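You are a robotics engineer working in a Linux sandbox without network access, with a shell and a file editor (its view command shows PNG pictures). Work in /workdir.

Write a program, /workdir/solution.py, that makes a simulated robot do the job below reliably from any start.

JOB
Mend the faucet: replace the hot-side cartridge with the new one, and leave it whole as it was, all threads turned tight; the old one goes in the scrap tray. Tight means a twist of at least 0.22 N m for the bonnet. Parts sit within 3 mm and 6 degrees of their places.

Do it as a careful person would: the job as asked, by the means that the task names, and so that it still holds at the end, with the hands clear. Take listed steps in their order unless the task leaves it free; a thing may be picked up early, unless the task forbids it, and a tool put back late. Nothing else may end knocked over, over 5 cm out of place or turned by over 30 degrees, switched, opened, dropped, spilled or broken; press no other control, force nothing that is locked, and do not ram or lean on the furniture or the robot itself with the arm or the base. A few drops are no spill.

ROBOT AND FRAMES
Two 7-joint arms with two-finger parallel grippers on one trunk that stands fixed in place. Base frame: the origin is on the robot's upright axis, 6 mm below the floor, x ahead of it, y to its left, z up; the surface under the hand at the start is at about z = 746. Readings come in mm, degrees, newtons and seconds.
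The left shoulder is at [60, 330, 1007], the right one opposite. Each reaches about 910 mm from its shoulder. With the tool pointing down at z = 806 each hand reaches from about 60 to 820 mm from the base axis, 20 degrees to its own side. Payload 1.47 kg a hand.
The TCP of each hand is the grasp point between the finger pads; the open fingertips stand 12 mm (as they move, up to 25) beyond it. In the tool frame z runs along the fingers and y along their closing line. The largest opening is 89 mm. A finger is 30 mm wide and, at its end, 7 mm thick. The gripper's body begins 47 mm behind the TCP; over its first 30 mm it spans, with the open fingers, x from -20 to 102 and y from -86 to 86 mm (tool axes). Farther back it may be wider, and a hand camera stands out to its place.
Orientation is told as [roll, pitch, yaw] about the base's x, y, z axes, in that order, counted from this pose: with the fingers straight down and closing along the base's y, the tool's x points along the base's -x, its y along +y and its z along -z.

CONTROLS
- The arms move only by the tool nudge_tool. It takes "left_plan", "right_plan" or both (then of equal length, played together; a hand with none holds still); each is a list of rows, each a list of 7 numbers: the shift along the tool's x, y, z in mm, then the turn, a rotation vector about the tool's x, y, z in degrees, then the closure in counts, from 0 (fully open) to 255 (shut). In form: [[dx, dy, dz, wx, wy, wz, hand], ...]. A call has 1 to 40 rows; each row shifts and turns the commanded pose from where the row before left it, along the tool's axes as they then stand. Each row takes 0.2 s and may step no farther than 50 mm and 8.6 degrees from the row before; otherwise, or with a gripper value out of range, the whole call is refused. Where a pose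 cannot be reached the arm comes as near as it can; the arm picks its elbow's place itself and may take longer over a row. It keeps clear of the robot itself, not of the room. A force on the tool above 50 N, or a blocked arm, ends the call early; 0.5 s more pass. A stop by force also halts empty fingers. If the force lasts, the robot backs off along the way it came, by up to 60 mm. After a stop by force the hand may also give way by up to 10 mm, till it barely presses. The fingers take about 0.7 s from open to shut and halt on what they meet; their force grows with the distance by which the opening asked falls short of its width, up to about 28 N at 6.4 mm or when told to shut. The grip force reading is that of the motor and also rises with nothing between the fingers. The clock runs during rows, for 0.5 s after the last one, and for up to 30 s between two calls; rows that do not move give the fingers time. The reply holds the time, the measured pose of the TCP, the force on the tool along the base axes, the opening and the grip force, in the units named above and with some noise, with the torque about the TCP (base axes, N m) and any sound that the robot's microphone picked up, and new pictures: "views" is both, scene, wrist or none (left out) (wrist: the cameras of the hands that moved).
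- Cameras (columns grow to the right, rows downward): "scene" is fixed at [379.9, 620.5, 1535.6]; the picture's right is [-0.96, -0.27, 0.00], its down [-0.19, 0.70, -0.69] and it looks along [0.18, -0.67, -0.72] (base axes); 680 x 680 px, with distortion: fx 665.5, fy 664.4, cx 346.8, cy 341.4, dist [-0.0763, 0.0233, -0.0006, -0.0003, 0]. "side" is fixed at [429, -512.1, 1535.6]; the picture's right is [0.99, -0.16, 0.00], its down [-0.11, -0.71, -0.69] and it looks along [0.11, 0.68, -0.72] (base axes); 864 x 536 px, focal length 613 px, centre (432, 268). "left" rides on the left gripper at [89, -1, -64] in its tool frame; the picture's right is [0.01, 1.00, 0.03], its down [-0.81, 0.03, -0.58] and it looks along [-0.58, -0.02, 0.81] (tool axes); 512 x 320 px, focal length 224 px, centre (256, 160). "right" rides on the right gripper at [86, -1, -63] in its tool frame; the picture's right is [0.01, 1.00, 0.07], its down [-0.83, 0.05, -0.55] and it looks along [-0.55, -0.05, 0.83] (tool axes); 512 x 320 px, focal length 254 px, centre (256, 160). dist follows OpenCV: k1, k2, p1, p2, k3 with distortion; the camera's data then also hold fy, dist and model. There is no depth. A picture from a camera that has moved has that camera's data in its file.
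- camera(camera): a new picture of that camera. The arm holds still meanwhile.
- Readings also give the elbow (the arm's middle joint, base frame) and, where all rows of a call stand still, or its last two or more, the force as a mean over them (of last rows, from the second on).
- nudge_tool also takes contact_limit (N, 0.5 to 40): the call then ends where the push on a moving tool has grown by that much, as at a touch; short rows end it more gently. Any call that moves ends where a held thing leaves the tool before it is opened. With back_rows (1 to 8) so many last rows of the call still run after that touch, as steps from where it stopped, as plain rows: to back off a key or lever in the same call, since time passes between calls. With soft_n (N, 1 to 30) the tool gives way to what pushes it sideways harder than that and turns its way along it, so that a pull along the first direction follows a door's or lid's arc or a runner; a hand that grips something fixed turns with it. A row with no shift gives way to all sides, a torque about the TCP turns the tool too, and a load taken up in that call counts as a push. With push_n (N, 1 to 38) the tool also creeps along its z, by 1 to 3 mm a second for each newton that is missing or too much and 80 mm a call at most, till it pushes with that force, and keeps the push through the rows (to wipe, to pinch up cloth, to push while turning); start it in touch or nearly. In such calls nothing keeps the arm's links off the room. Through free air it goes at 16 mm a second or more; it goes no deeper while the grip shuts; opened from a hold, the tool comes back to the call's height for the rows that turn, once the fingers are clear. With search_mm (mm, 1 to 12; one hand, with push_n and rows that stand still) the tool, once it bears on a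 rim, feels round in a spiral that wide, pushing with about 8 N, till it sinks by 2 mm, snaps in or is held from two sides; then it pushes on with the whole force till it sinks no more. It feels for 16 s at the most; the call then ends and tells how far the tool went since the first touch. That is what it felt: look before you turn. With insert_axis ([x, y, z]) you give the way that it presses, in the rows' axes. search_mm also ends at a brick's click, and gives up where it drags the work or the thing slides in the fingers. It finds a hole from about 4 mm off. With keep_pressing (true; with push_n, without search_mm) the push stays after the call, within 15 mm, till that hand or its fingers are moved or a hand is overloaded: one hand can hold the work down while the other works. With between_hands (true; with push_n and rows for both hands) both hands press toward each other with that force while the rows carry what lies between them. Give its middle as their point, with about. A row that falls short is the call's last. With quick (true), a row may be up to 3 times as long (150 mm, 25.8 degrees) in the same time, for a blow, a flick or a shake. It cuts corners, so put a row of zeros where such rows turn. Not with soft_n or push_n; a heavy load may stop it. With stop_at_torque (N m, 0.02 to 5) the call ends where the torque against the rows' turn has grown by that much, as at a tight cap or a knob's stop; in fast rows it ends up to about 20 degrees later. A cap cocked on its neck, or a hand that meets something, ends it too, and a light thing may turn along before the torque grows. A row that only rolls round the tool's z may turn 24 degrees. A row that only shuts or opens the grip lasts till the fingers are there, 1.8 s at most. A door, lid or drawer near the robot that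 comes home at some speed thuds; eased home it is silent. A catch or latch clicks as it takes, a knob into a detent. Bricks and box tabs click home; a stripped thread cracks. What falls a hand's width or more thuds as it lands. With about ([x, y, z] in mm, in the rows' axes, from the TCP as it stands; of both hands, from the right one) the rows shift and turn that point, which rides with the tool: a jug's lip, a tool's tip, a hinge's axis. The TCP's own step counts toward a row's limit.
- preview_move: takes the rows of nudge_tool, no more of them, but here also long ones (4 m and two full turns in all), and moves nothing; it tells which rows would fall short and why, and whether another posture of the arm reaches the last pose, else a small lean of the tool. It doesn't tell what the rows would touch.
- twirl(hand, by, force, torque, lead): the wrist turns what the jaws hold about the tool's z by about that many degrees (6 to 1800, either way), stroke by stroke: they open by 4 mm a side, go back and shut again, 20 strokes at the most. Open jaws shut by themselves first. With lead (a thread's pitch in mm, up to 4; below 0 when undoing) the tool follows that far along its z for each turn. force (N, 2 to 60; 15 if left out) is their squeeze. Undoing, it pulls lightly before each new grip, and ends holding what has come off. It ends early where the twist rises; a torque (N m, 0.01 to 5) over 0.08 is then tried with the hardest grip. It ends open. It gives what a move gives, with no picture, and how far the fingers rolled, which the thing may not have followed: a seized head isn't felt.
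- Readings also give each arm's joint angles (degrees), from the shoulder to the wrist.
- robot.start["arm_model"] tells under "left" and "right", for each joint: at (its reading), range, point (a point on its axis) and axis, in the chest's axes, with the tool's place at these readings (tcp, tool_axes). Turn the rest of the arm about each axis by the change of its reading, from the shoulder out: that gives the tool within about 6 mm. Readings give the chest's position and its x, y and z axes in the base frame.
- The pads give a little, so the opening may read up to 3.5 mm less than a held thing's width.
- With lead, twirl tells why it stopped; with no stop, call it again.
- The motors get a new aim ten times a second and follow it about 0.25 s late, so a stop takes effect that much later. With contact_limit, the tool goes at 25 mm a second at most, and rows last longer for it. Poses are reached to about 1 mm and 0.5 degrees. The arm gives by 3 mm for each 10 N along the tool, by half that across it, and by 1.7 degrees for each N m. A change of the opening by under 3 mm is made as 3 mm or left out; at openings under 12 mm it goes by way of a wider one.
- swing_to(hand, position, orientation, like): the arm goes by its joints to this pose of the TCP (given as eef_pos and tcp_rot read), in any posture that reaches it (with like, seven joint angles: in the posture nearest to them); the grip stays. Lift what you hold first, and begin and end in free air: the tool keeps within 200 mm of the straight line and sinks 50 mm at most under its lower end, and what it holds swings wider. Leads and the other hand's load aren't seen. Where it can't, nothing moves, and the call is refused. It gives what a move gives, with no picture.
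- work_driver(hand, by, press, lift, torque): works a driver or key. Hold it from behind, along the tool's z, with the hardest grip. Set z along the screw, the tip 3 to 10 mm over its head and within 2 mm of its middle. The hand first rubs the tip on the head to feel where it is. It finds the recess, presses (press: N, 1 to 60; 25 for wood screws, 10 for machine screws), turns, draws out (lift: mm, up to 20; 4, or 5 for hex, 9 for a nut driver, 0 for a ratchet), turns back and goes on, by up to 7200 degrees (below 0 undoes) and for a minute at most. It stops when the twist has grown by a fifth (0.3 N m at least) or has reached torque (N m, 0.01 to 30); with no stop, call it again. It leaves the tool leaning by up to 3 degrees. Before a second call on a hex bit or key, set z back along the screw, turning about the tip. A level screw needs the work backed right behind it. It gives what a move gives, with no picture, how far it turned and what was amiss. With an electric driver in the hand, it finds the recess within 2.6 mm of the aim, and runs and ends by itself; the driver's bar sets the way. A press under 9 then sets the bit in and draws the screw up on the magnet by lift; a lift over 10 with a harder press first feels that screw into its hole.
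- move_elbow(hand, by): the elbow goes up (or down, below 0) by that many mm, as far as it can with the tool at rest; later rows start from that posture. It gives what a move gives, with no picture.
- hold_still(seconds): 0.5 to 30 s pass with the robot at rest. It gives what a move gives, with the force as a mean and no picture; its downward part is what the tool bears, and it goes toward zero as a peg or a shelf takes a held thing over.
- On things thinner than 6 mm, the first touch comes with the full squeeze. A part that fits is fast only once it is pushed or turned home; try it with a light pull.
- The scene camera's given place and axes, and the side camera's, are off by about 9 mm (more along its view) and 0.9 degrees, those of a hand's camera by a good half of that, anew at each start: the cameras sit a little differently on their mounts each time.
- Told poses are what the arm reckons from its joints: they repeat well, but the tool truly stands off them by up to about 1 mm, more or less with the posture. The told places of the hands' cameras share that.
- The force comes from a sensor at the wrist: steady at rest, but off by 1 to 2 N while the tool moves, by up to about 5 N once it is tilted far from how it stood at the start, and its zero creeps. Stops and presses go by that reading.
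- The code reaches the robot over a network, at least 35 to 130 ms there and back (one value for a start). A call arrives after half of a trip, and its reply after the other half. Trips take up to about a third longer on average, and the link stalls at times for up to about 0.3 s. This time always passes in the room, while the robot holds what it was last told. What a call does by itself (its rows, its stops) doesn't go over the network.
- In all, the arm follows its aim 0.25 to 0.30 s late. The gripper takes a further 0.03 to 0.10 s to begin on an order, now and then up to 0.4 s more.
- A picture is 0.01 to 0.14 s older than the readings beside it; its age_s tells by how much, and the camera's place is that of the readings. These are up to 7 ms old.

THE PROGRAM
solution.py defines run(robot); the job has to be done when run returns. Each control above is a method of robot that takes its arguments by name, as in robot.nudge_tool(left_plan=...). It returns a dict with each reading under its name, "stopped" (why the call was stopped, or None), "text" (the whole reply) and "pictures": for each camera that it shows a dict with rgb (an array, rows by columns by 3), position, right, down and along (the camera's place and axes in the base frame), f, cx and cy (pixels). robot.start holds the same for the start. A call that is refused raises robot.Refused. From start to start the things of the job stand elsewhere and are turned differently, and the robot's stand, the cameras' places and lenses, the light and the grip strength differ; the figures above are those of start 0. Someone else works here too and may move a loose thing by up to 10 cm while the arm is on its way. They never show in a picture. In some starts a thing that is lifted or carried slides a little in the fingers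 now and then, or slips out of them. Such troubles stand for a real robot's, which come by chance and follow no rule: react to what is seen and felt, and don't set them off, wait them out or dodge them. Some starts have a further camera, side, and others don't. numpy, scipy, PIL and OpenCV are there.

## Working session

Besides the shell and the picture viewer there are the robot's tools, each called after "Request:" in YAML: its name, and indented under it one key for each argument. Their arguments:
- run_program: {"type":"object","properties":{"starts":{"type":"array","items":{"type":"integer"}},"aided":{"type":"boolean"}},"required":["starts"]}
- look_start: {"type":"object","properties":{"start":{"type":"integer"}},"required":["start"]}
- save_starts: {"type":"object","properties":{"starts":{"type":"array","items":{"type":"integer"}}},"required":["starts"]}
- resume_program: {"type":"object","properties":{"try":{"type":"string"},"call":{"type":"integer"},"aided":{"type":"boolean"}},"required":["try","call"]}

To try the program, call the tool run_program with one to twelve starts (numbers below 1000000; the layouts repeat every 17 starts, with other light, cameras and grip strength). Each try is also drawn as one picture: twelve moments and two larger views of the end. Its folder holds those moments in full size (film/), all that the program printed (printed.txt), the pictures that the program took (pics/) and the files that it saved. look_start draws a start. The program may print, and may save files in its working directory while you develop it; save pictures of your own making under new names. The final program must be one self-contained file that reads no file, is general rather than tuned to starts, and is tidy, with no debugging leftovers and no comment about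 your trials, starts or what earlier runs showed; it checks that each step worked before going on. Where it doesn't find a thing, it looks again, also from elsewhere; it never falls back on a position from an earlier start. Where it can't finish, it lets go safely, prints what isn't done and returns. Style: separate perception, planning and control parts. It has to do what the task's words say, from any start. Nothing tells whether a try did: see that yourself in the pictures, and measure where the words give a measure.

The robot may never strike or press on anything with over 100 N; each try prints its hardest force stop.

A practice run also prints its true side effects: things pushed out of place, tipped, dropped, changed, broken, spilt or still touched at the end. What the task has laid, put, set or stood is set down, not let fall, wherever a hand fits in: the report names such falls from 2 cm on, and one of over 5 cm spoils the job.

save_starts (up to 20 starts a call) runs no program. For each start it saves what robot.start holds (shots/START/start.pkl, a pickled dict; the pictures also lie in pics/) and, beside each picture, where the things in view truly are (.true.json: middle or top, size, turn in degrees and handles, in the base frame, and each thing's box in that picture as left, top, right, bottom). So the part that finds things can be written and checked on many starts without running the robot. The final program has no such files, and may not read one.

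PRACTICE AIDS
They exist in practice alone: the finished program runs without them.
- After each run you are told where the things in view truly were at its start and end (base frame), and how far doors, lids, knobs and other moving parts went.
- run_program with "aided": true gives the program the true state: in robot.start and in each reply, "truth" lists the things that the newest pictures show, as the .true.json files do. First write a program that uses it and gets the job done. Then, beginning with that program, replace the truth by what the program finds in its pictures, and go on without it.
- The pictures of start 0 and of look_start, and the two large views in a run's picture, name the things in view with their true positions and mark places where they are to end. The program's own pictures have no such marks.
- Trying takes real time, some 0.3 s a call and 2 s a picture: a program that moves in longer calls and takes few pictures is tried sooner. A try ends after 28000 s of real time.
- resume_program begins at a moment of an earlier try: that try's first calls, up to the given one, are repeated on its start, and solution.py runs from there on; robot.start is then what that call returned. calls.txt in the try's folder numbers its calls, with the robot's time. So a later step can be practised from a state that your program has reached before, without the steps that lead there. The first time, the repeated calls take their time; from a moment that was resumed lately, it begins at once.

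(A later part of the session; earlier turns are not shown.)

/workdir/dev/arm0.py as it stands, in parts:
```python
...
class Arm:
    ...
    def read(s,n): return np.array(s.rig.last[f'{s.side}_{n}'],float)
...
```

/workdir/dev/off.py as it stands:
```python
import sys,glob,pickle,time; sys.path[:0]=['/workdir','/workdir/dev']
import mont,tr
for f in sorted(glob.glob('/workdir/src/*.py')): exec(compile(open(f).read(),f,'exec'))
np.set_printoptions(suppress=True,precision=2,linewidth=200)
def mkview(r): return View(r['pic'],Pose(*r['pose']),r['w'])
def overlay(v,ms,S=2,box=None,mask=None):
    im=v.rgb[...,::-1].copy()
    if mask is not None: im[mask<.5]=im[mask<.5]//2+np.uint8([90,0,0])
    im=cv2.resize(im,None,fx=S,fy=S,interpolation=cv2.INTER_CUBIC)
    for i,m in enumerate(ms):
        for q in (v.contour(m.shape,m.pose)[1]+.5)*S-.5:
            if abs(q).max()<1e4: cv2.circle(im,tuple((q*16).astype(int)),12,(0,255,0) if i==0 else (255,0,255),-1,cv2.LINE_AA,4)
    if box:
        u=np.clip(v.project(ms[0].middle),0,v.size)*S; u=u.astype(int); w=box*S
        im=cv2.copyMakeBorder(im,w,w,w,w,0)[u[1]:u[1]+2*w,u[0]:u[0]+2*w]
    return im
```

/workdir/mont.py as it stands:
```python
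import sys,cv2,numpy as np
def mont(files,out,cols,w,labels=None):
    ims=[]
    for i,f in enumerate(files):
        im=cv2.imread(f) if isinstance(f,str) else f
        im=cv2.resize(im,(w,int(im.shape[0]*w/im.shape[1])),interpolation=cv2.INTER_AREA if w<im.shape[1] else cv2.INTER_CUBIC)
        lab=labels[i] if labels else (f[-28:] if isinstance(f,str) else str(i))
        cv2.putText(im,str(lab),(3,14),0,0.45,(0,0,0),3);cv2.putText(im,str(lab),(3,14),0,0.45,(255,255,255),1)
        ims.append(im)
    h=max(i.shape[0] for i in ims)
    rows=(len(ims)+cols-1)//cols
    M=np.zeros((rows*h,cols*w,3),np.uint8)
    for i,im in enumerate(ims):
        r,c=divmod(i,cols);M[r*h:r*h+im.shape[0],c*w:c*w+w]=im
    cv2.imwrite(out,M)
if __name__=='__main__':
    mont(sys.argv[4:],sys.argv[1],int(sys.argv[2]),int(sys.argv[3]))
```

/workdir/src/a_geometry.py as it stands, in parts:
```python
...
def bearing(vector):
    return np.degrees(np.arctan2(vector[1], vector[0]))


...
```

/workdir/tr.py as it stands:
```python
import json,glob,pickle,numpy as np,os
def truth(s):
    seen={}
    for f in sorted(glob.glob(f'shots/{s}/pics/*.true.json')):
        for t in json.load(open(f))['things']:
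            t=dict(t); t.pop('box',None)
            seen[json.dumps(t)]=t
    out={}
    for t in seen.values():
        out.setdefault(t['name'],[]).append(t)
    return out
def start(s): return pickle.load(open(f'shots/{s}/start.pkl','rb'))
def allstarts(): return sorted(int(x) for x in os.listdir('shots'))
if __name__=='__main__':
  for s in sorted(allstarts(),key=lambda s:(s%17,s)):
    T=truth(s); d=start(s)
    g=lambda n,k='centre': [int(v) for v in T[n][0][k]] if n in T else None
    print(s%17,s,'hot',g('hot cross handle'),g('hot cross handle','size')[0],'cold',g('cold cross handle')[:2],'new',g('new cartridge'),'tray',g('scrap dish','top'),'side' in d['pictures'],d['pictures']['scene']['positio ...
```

View /workdir/start0/pics/000_scene.png

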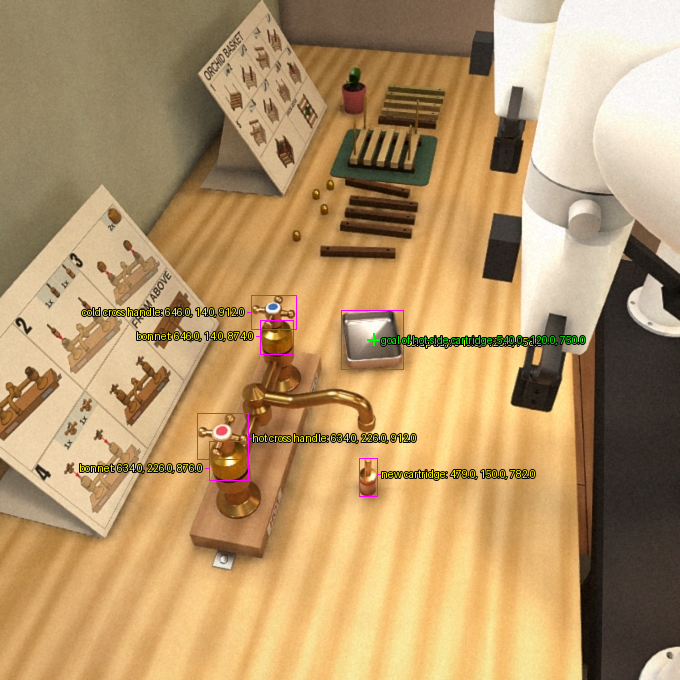

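```bash
cd /workdir && python tr.py | awk '{print}' | cut -c1-190; cat start0/pics/000_right.json
```

```text
0 0 hot [634, 226, 912] 60 cold [646, 14] new [479, 150, 782] tray [540, -120, 750] True [ 379  620 1535] 224 254
0 17 hot [634, 226, 912] 60 cold [646, 15] new [479, 150, 782] tray [540, -120, 750] True [ 405 -365 1608] 240 231
0 34 hot [634, 226, 912] 60 cold [646, 14] new [479, 150, 782] tray [540, -120, 750] True [ 267  682 1423] 258 253
1 1 hot [694, 169, 921] 63 cold [680, -51] new [431, 109, 786] tray [582, -165, 753] True [ 389  652 1527] 267 232
1 18 hot [695, 168, 921] 63 cold [680, -51] new [431, 109, 786] tray [582, -165, 753] True [ 158 -574 1452] 267 253
2 2 hot [658, 94, 881] 55 cold [652, -98] new [724, -32, 763] tray [548, -210, 735] True [ 184 -978 1497] 237 258
2 19 hot [658, 94, 881] 55 cold [652, -98] new [724, -32, 763] tray [548, -210, 735] True [ 422 -547 1541] 270 265
2 36 hot [658, 94, 881] 55 cold [652, -98] new [724, -32, 763] tray [548, -210, 735] True [ -121 -1166  1767] 233 271
3 3 hot [634, 159, 894] 59 cold [633, -47] new [520, 213, 767] tray [551, -177, 736] True [ 153  628 1709] 260 261
3 20 hot [634, 159, 894] 59 cold [633, -47] new [520, 213, 767] tray [551, -177, 736] True [ 156 -497 1498] 227 222
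4 4 hot [678, 170, 908] 59 cold [699, -37] new [447, 185, 780] tray [610, -200, 749] True [ 134 -626 1434] 228 243
4 21 hot [678, 170, 908] 59 cold [699, -37] new [447, 185, 780] tray [610, -200, 749] True [ 267  496 1615] 271 254
5 5 hot [704, 165, 912] 59 cold [703, -43] new [685, 258, 784] tray [597, -191, 754] True [ 441 -699 1379] 251 269
5 22 hot [704, 165, 912] 59 cold [703, -43] new [685, 258, 784] tray [597, -191, 754] True [ 573 -841 1636] 268 252
6 6 hot [677, 47, 908] 61 cold [654, -165] new [613, 298, 776] tray [528, -118, 745] True [  41 -571 1722] 229 247
6 23 hot [677, 47, 908] 61 cold [654, -165] new [613, 298, 776] tray [528, -118, 745] True [ 427  659 1464] 270 251
7 7 hot [655, 90, 895] 56 cold [643, -104] new [561, 191, 775] tray [552, -251, 746] True [ 189 -927 2185] 234 230
7 24 hot [655, 90, 895] 56 cold [643, -104] new [561, 191, 775] tray [552, -251, 746] True [ 152  551 1726] 219 232
8 8 hot [686, 119, 885] 54 cold [707, -69] new [587, 182, 768] tray [623, -210, 741] True [ 337 -655 1886] 264 245
8 25 hot [686, 119, 885] 54 cold [707, -69] new [587, 182, 768] tray [623, -210, 741] True [ 231 -961 1940] 242 259
9 9 hot [685, 360, 900] 59 cold [670, 155] new [523, 566, 774] tray [563, 236, 743] True [ 116 -451 1675] 230 264
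9 26 hot [685, 360, 900] 59 cold [670, 155] new [523, 566, 774] tray [563, 236, 743] True [ 323  780 1562] 256 261
10 10 hot [688, 71, 904] 59 cold [710, -136] new [572, -143, 776] tray [610, -285, 745] True [ 317 -923 1728] 258 224
10 27 hot [688, 71, 904] 59 cold [710, -136] new [572, -143, 776] tray [610, -285, 745] True [  30  477 1731] 230 244
11 11 hot [647, 79, 900] 57 cold [642, -121] new [528, 335, 777] tray [546, -244, 748] True [ 239 -666 1374] 268 225
11 28 hot [647, 79, 900] 57 cold [642, -121] new [528, 335, 777] tray [546, -244, 748] True [ 163 -676 1749] 229 256
12 12 hot [671, 149, 898] 60 cold [661, -59] new [733, -30, 769] tray [526, -34, 738] True [ 387 -487 1514] 226 233
12 29 hot [671, 149, 898] 60 cold [661, -59] new [733, -30, 769] tray [526, -34, 738] True [ 380 -620 1426] 239 217
12 46 hot [671, 149, 898] 60 cold [661, -60] new [733, -30, 769] tray [526, -34, 738] True [ 268 -588 1345] 223 243
13 13 hot [701, 144, 899] 58 cold [686, -58] new [587, 140, 774] tray [580, -212, 744] True [ 418 1037 1602] 244 237
13 30 hot [701, 144, 899] 58 cold [686, -58] new [587, 139, 774] tray [580, -212, 744] True [ 518  685 1505] 257 222
14 14 hot [678, 72, 897] 58 cold [667, -132] new [719, 166, 771] tray [580, -253, 741] True [ 298  560 1370] 232 238
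14 31 hot [678, 72, 897] 58 cold [667, -132] new [719, 166, 771] tray [580, -253, 741] True [ 202 -913 1670] 220 243
15 15 hot [640, 112, 884] 56 cold [652, -84] new [557, 317, 763] tray [554, -241, 734] True [ 342 -517 1572] 230 262
15 32 hot [640, 112, 884] 56 cold [652, -84] new [557, 317, 763] tray [554, -241, 734] True [ -187 -1029  2237] 272 231
16 16 hot [660, 184, 902] 62 cold [649, -33] new [490, 42, 768] tray [530, -153, 736] True [  46  573 1656] 268 255
16 33 hot [659, 185, 902] 62 cold [649, -32] new [490, 43, 768] tray [530, -153, 736] True [ 370 -624 1384] 249 220
{"position": [289.4, -111.4, 1208.0], "right": [-0.0111, 0.9975, -0.0701], "down": [0.8328, 0.048, 0.5515], "along": [0.5535, -0.0523, -0.8312], "f": 254.5, "cx": 256.0, "cy": 160.0, "age_s": 0.033}
```

```bash
cd /workdir && cat > /tmp/t.py <<'E'
exec(open('dev/off.py').read())
ims=[]
for s in (2,9,10,20,27,32):
    d=tr.start(s)
    for c in('left','right'): ims.append(d['pictures'][c]['rgb'][...,::-1].copy())
    print(s,d['left_eef_pos'],d['right_eef_pos'],d['left_tcp_rot'])
mont.mont(ims,'my/m.png',3,512)
E
python /tmp/t.py
```

```text
2 [366.2, 137.3, 1123.7] [369.1, -132.1, 1125.4] [0.2, 0.1, -0.3]
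9 [301.5, 441.1, 1168.3] [445.1, -438.1, 1091.8] [0.0, -0.2, 0.0]
10 [383.0, 566.3, 1060.5] [398.6, -235.4, 1049.0] [0.0, 0.1, 0.0]
20 [337.4, 198.9, 1144.1] [382.5, -85.2, 1180.7] [0.1, -0.1, -0.1]
27 [475.8, 635.2, 1049.6] [435.2, -230.6, 1142.5] [0.0, 0.1, 0.0]
32 [364.3, 144.2, 1084.0] [459.2, -657.9, 1098.7] [0.1, 0.0, 0.1]
```

View /workdir/my/m.png

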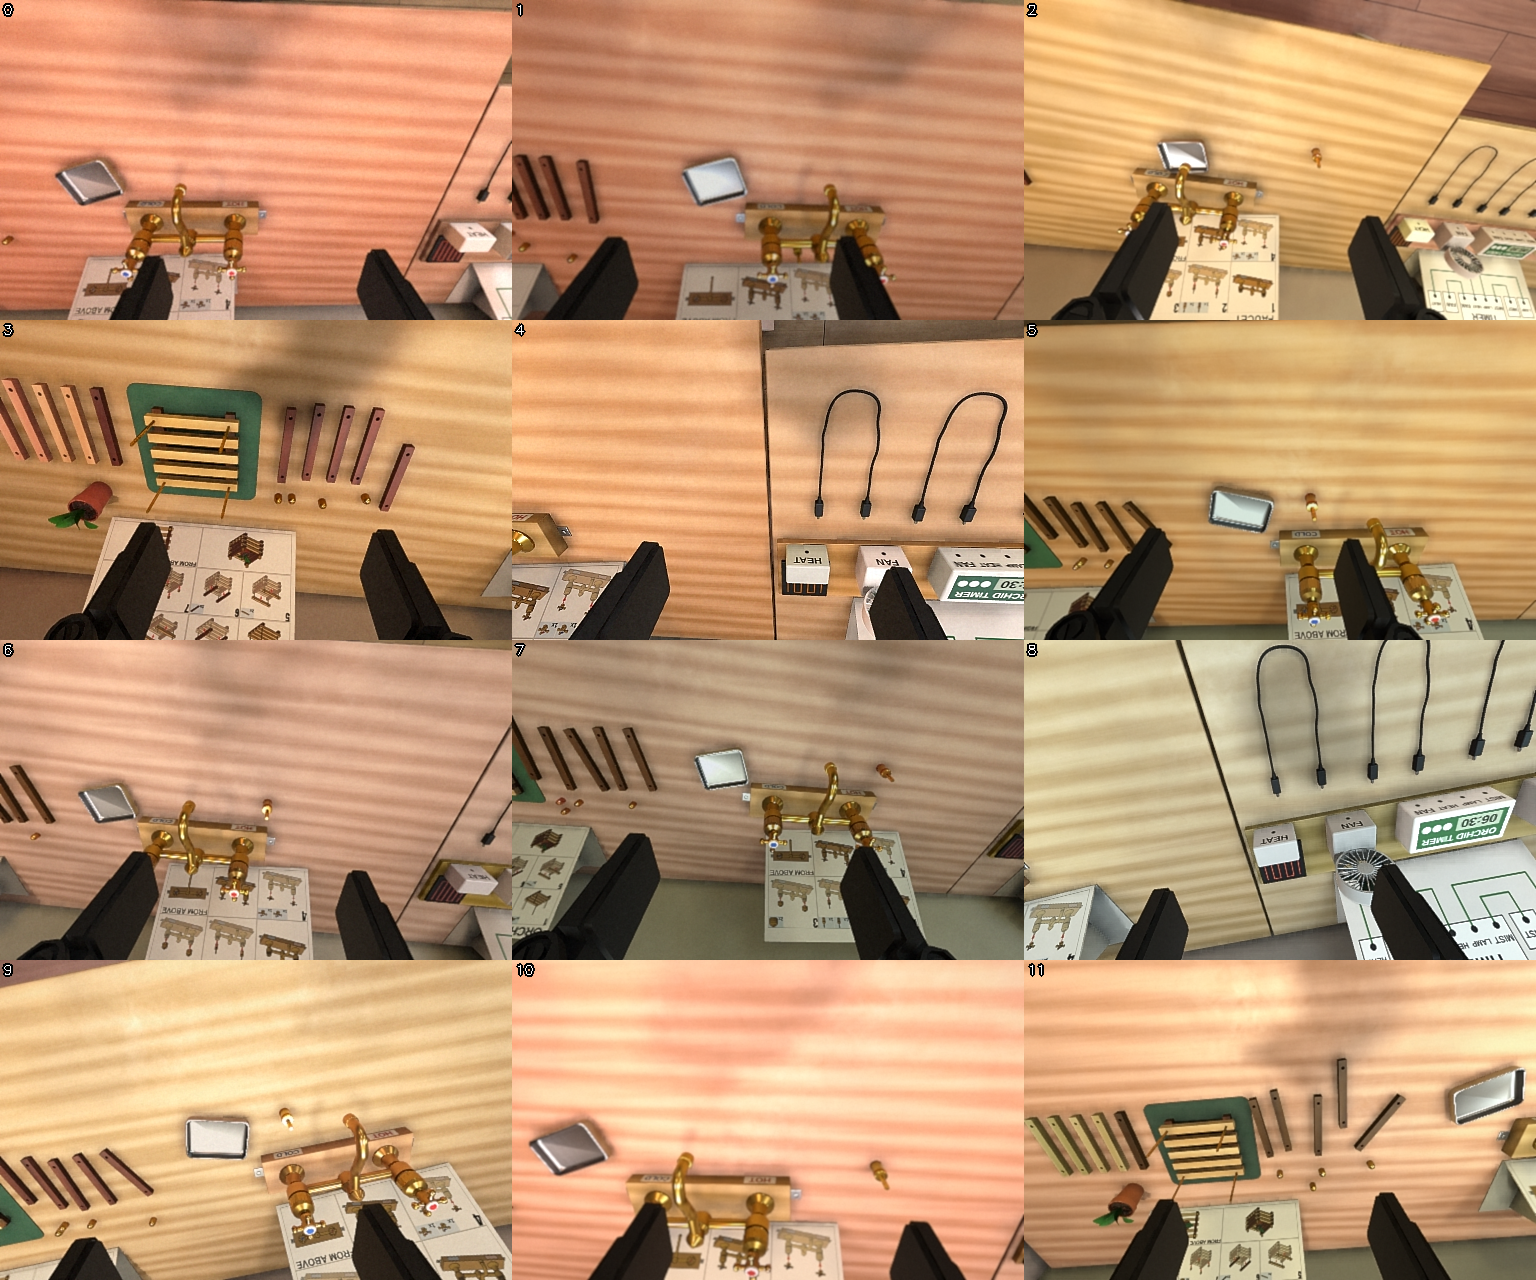

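```bash
cd /workdir && cat > /tmp/t.py <<'E'
exec(open('dev/off.py').read())
out=[]
for s in tr.allstarts():
    d=tr.start(s)
    for c,sg in(('left',1),('right',-1)):
        p=np.array(d[c+'_eef_pos']); h=bearing(p-[60,330*sg,1007]); out.append((round(sg*(0-h)),round(d[c+'_joint angles'][6]+180),int(p[2])))
print(sorted(out))
print([j['range'] for j in d['arm_model']['left']['joints']] if 'joints' in d['arm_model']['left'] else d['arm_model']['left'])
E
python /tmp/t.py; grep -h "^touch" runs/011_start*/log.txt | cut -c1-200 | head -12; grep -h -A3 twirl runs/00[3-7]*/printed.txt | cut -c1-400 | head -20
```

```text
[(-49, 314, 1118), (-48, 317, 1109), (-43, 319, 1095), (-42, 316, 1031), (-42, 316, 1031), (-41, 316, 1042), (-41, 317, 1057), (-41, 318, 1037), (-41, 319, 1140), (-39, 320, 1098), (-38, 318, 1126), (-37, 322, 1131), (-36, 322, 1049), (-36, 323, 1060), (-33, 319, 1128), (-25, 316, 1168), (-16, 327, 1091), (-5, 28, 1102), (15, 28, 1087), (15, 39, 1142), (16, 25, 1084), (16, 35, 1049), (16, 38, 1078), (18, 37, 1066), (18, 44, 1156), (18, 47, 1090), (20, 36, 1089), (20, 43, 1070), (20, 48, 1085), (21, 47, 1070), (22, 39, 1138), (23, 43, 1129), (23, 45, 1065), (24, 31, 1161), (25, 31, 1191), (25, 36, 1144), (25, 36, 1159), (25, 46, 1122), (26, 46, 1126), (27, 36, 1119), (27, 44, 1150), (27, 44, 1152), (29, 36, 1127), (29, 41, 1100), (29, 42, 1112), (29, 43, 1175), (30, 36, 1119), (30, 41, 1115), (30, 41, 1152), (30, 42, 1125), (30, 43, 1094), (31, 39, 1084), (31, 42, 1085), (31, 42, 1166), (32, 39, 1080), (32, 40, 1082), (32, 40, 1176), (32, 41, 1139), (32, 43, 1123), (33, 38, 1081), (33, 38, 1203), (33, 40, 1125), (34, 39, 1110), (34, 40, 1098), (34, 40, 1121), (34, 40, 1122), (35, 38, 1144), (35, 39, 1077), (35, 40, 1081), (36, 39, 1113), (36, 39, 1117), (37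, 37, 1180), (37, 38, 1096), (47, 47, 1157)]
{'at': [64.45, -29.67, -25.55, 120.61, -12.39, 86.66, -137.36], 'range': [[-175.0, 175.0], [-116.0, 118.0], [-175.0, 175.0], [-3.0, 181.0], [-175.0, 175.0], [-95.0, 178.0], [-175.0, 175.0]], 'point': [[60.0, 330.0, 0.0], [60.0, 330.0, 0.0], [-2.6, 460.8, 254.6], [35.6, 433.5, 278.0], [301.7, 211.2, 333.7], [301.7, 211.2, 333.7], [357.7, 159.7, 236.8]], 'axis': [[0.0, 0.0, -1.0], [0.9022, 0.4313, 0.0], [0.2135, -0.4465, -0.8689], [0.6523, 0.7272, -0.2135], [-0.7346, 0.676, 0.058], [0.6772, 0.7358, 0.0008], [-0.0007, -0.0004, 1.0]], 'slides': [False, False, False, False, False, False, False], 'tcp': [357.8, 159.8, 87.0], 'tool_axes': [[-1.0, -0.0003, -0.0007], [-0.0003, 1.0, 0.0004], [0.0007, 0.0004, -1.0]]}
touch 74.2 [688.2  70.9 952.8] err [ 0.2 -0.1 17.8] F [-0.3 -0.4  0.5] M [0.07 0.   0.  ] w 0.0 ['stopped in row 3 (left hand): the force on the tool changed by as much as w'] [([688.0, 71.0, 914.0], 
touch 66.7 [647.3  79.5 948.9] err [ 0.3  0.5 18.9] F [-0.2  0.1  0.1] M [-0.01 -0.02  0.  ] w 0.0 ['stopped in row 3 (left hand): the force on the tool changed by as much as w'] [([647.0, 79.0, 911.0
touch 119.0 [646.5  80.1 929.3] err [-0.5  1.1 -0.7] F [-0.4 -0.1  0. ] M [ 0.01 -0.05  0.  ] w 0.0 ['stops so far: 1, the hardest at 68 N'] [([502.0, 53.0, 760.0], -42.0, 52), ([647.0, 79.0, 868.0], 
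touch 65.2 [670.8 148.4 948.6] err [-0.2 -0.6 19.6] F [-0.2  0.1 -0.2] M [ 0.    0.   -0.01] w 0.0 ['stopped in row 2 (left hand): the force on the tool changed by as much as w'] [([672.0, 149.0, 910.
touch 114.3 [672.4 149.9 929.8] err [1.4 0.9 0.8] F [ 0.3 -0.2 -0.1] M [ 0.05  0.03 -0.01] w 0.0 [] [([713.0, 386.0, 749.0], 100.0, 180), ([671.0, 149.0, 866.0], -93.0, 1)]
touch 69.7 [701.  144.5 947.9] err [ 0.   0.5 17.9] F [-0.2 -0.6  0.4] M [0.08 0.02 0.  ] w 0.0 ['stopped in row 4 (left hand): the force on the tool changed by as much as w'] [([701.0, 144.0, 909.0],
touch 118.2 [701.1 143.8 929.3] err [ 0.1 -0.2 -0.7] F [ 0.5 -0.2 -0.4] M [0.04 0.07 0.01] w 35.3 [] [([700.0, 143.0, 958.0], -95.0, 0), ([701.0, 144.0, 867.0], -94.0, 0)]
touch 68.2 [678.   72.2 946.5] err [ 0.   0.2 18.5] F [-0.3  0.2  0.6] M [-0.01 -0.01  0.  ] w 0.0 ['stopped in row 3 (left hand): the force on the tool changed by as much as w'] [([677.0, 72.0, 908.0
touch 123.5 [677.9  72.  929.1] err [-0.1  0.   1.1] F [ 0.3 -0.4 -0.4] M [ 0.06  0.02 -0.01] w 0.0 ['stops so far: 1, the hardest at 74 N'] [([543.0, 137.0, 751.0], 115.0, 180), ([678.0, 72.0, 865.0]
touch 67.2 [639.7 111.4 923.1] err [-0.3 -0.6  8.1] F [0.1 0.3 0.5] M [0.   0.02 0.01] w 0.0 ['stopped in row 6 (left hand): the force on the tool changed by as much as w'] [([640.0, 112.0, 885.0], -8
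touch 112.3 [640.3 112.3 914.9] err [ 0.3  0.3 -0.1] F [-0.1  0.  -0.1] M [-0.01 -0.02  0.  ] w 0.0 [] [([521.0, -23.0, 744.0], 113.0, 180)]
touch 67.2 [634.8 159.2 933.1] err [0.8 0.2 8.1] F [-0.2  0.2  0.5] M [-0.01 -0.03  0.02] w 0.0 ['stopped in row 6 (left hand): the force on the tool changed by as much as w'] [([634.0, 159.0, 895.0],
20 twirl t 55.5 [633.4, 226.5, 883.7] [0.1, -0.2, -0.4] F [0.4, -0.2, 0.0] M [0.04, 0.06, 0.01] w 66.0 0.0 q [61, 49, -70, 93, 48, 72, 161] None ['fingers rolled: -360.0', 'strokes: 3']
   T new cartridge [479.0, 150.0, 782.0] 15.0 0 [746.0, 817.0]   T bonnet [634.0, 226.0, 878.0] -136.0 0 [859.0, 897.0]   T hot cross handle [520.0, 380.0, 761.0] -87.0 0 [746.0, 775.0]   T bonnet [646.0, 14.0, 874.0] -87.0 0 [855.0, 893.0]   T hot-side cartridge [633.0, 225.0, 878.0] -87.0 0 [843.0, 914.0]
22 twirl t 90.7 [633.9, 226.5, 885.8] [0.0, 0.2, -0.2] F [0.2, -0.4, -0.1] M [0.05, 0.03, 0.0] w 64.8 0.0 q [53, 39, -55, 93, 34, 66, 168] None ['fingers rolled: -360.0', 'strokes: 3']
   T new cartridge [479.0, 150.0, 782.0] 15.0 0 [746.0, 817.0]   T bonnet [634.0, 226.0, 880.0] -136.0 0 [861.0, 899.0]   T hot cross handle [520.0, 380.0, 761.0] -87.0 0 [746.0, 775.0]   T bonnet [646.0, 14.0, 874.0] -87.0 0 [855.0, 893.0]   T hot-side cartridge [633.0, 225.0, 879.0] -87.0 0 [843.0, 914.0]
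24 twirl t 108.5 [634.2, 225.9, 891.8] [-0.2, 0.1, -0.2] F [0.1, 0.0, -1.5] M [0.0, 0.02, 0.0] w 43.2 27.9 q [49, 35, -49, 94, 29, 64, 171] it has come off its thread and is still held ['fingers rolled: -180.0', 'strokes: 2', 'stopped: it has come off its thread and is still held']
   T new cartridge [479.0, 150.0, 782.0] 15.0 0 [746.0, 817.0]   T bonnet [634.0, 225.0, 886.0] 44.0 0 [867.0, 905.0]   T hot cross handle [520.0, 380.0, 761.0] -87.0 0 [746.0, 775.0]   T bonnet [646.0, 14.0, 874.0] -87.0 0 [855.0, 893.0]   T hot-side cartridge [633.0, 225.0, 878.0] -87.0 0 [843.0, 914.0]
26 plan t 113.2 [634.0, 226.5, 972.0] [-0.2, 0.1, -0.2] F [0.2, -0.1, -2.0] M [0.03, 0.04, 0.01] w 43.2 28.6 q [49, 31, -51, 86, 25, 75, 174] None []
   T new cartridge [479.0, 150.0, 782.0] 15.0 0 [746.0, 817.0]   T bonnet [634.0, 226.0, 967.0] 44.0 0 [948.0, 986.0]   T hot cross handle [520.0, 380.0, 761.0] -87.0 0 [746.0, 775.0]   T bonnet [646.0, 14.0, 874.0] -87.0 0 [855.0, 893.0]   T hot-side cartridge [633.0, 225.0, 879.0] -87.0 0 [843.0, 914.0]
--
44 twirl t 264.1 [633.7, 225.5, 926.1] [0.3, 0.0, 48.1] F [0.3, -0.5, 0.0] M [0.1, 0.07, 0.03] w 14.4 0.2 q [-1, 24, 14, 92, -6, 64, -117]  ['fingers rolled: 360.0', 'strokes: 3']
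   T bonnet [634.0, 226.0, 880.0] 93.0 0 [861.0, 899.0]   T bonnet [646.0, 14.0, 874.0] -87.0 0 [855.0, 893.0]
46 twirl t 290.7 [634.2, 225.7, 925.6] [0.5, 0.2, 48.4] F [0.5, -0.6, 0.2] M [0.12, 0.1, 0.02] w 14.4 0.0 q [-3, 25, 17, 91, -8, 65, -116]  ['fingers rolled: 360.0', 'strokes: 3']
   T bonnet [634.0, 226.0, 880.0] 93.0 0 [861.0, 899.0]   T bonnet [646.0, 14.0, 874.0] -87.0 0 [855.0, 893.0]
48 twirl t 317.4 [635.2, 224.9, 925.3] [0.6, -0.1, 48.3] F [0.2, -0.3, 0.0] M [0.06, 0.06, 0.03] w 14.4 0.2 q [-5, 25, 19, 91, -9, 65, -115]  ['fingers rolled: 360.0', 'strokes: 3']
   T bonnet [634.0, 226.0, 880.0] 93.0 0 [861.0, 899.0]   T bonnet [646.0, 14.0, 874.0] -87.0 0 [855.0, 893.0]
50 twirl t 343.5 [633.6, 225.4, 924.4] [0.9, 0.0, 48.3] F [0.3, -0.5, 0.3] M [0.08, 0.05, 0.03] w 14.4 0.0 q [-6, 25, 20, 91, -10, 65, -115]  ['fingers rolled: 360.0', 'strokes: 3']
   T bonnet [634.0, 226.0, 880.0] 94.0 0 [861.0, 899.0]   T bonnet [646.0, 14.0, 874.0] -87.0 0 [855.0, 893.0]
52 twirl t 379.1 [634.0, 225.5, 924.3] [0.7, -0.4, 48.2] F [0.4, -0.4, 0.1] M [0.07, 0.07, 0.02] w 14.4 0.1 q [-6, 25, 21, 91, -10, 65, -114]  ['fingers rolled: 360.0', 'strokes: 5']
   T bonnet [634.0, 226.0, 880.0] 99.0 0 [861.0, 899.0]   T bonnet [646.0, 14.0, 874.0] -87.0 0 [855.0, 893.0]
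.0, 0.0, 0.0]
```

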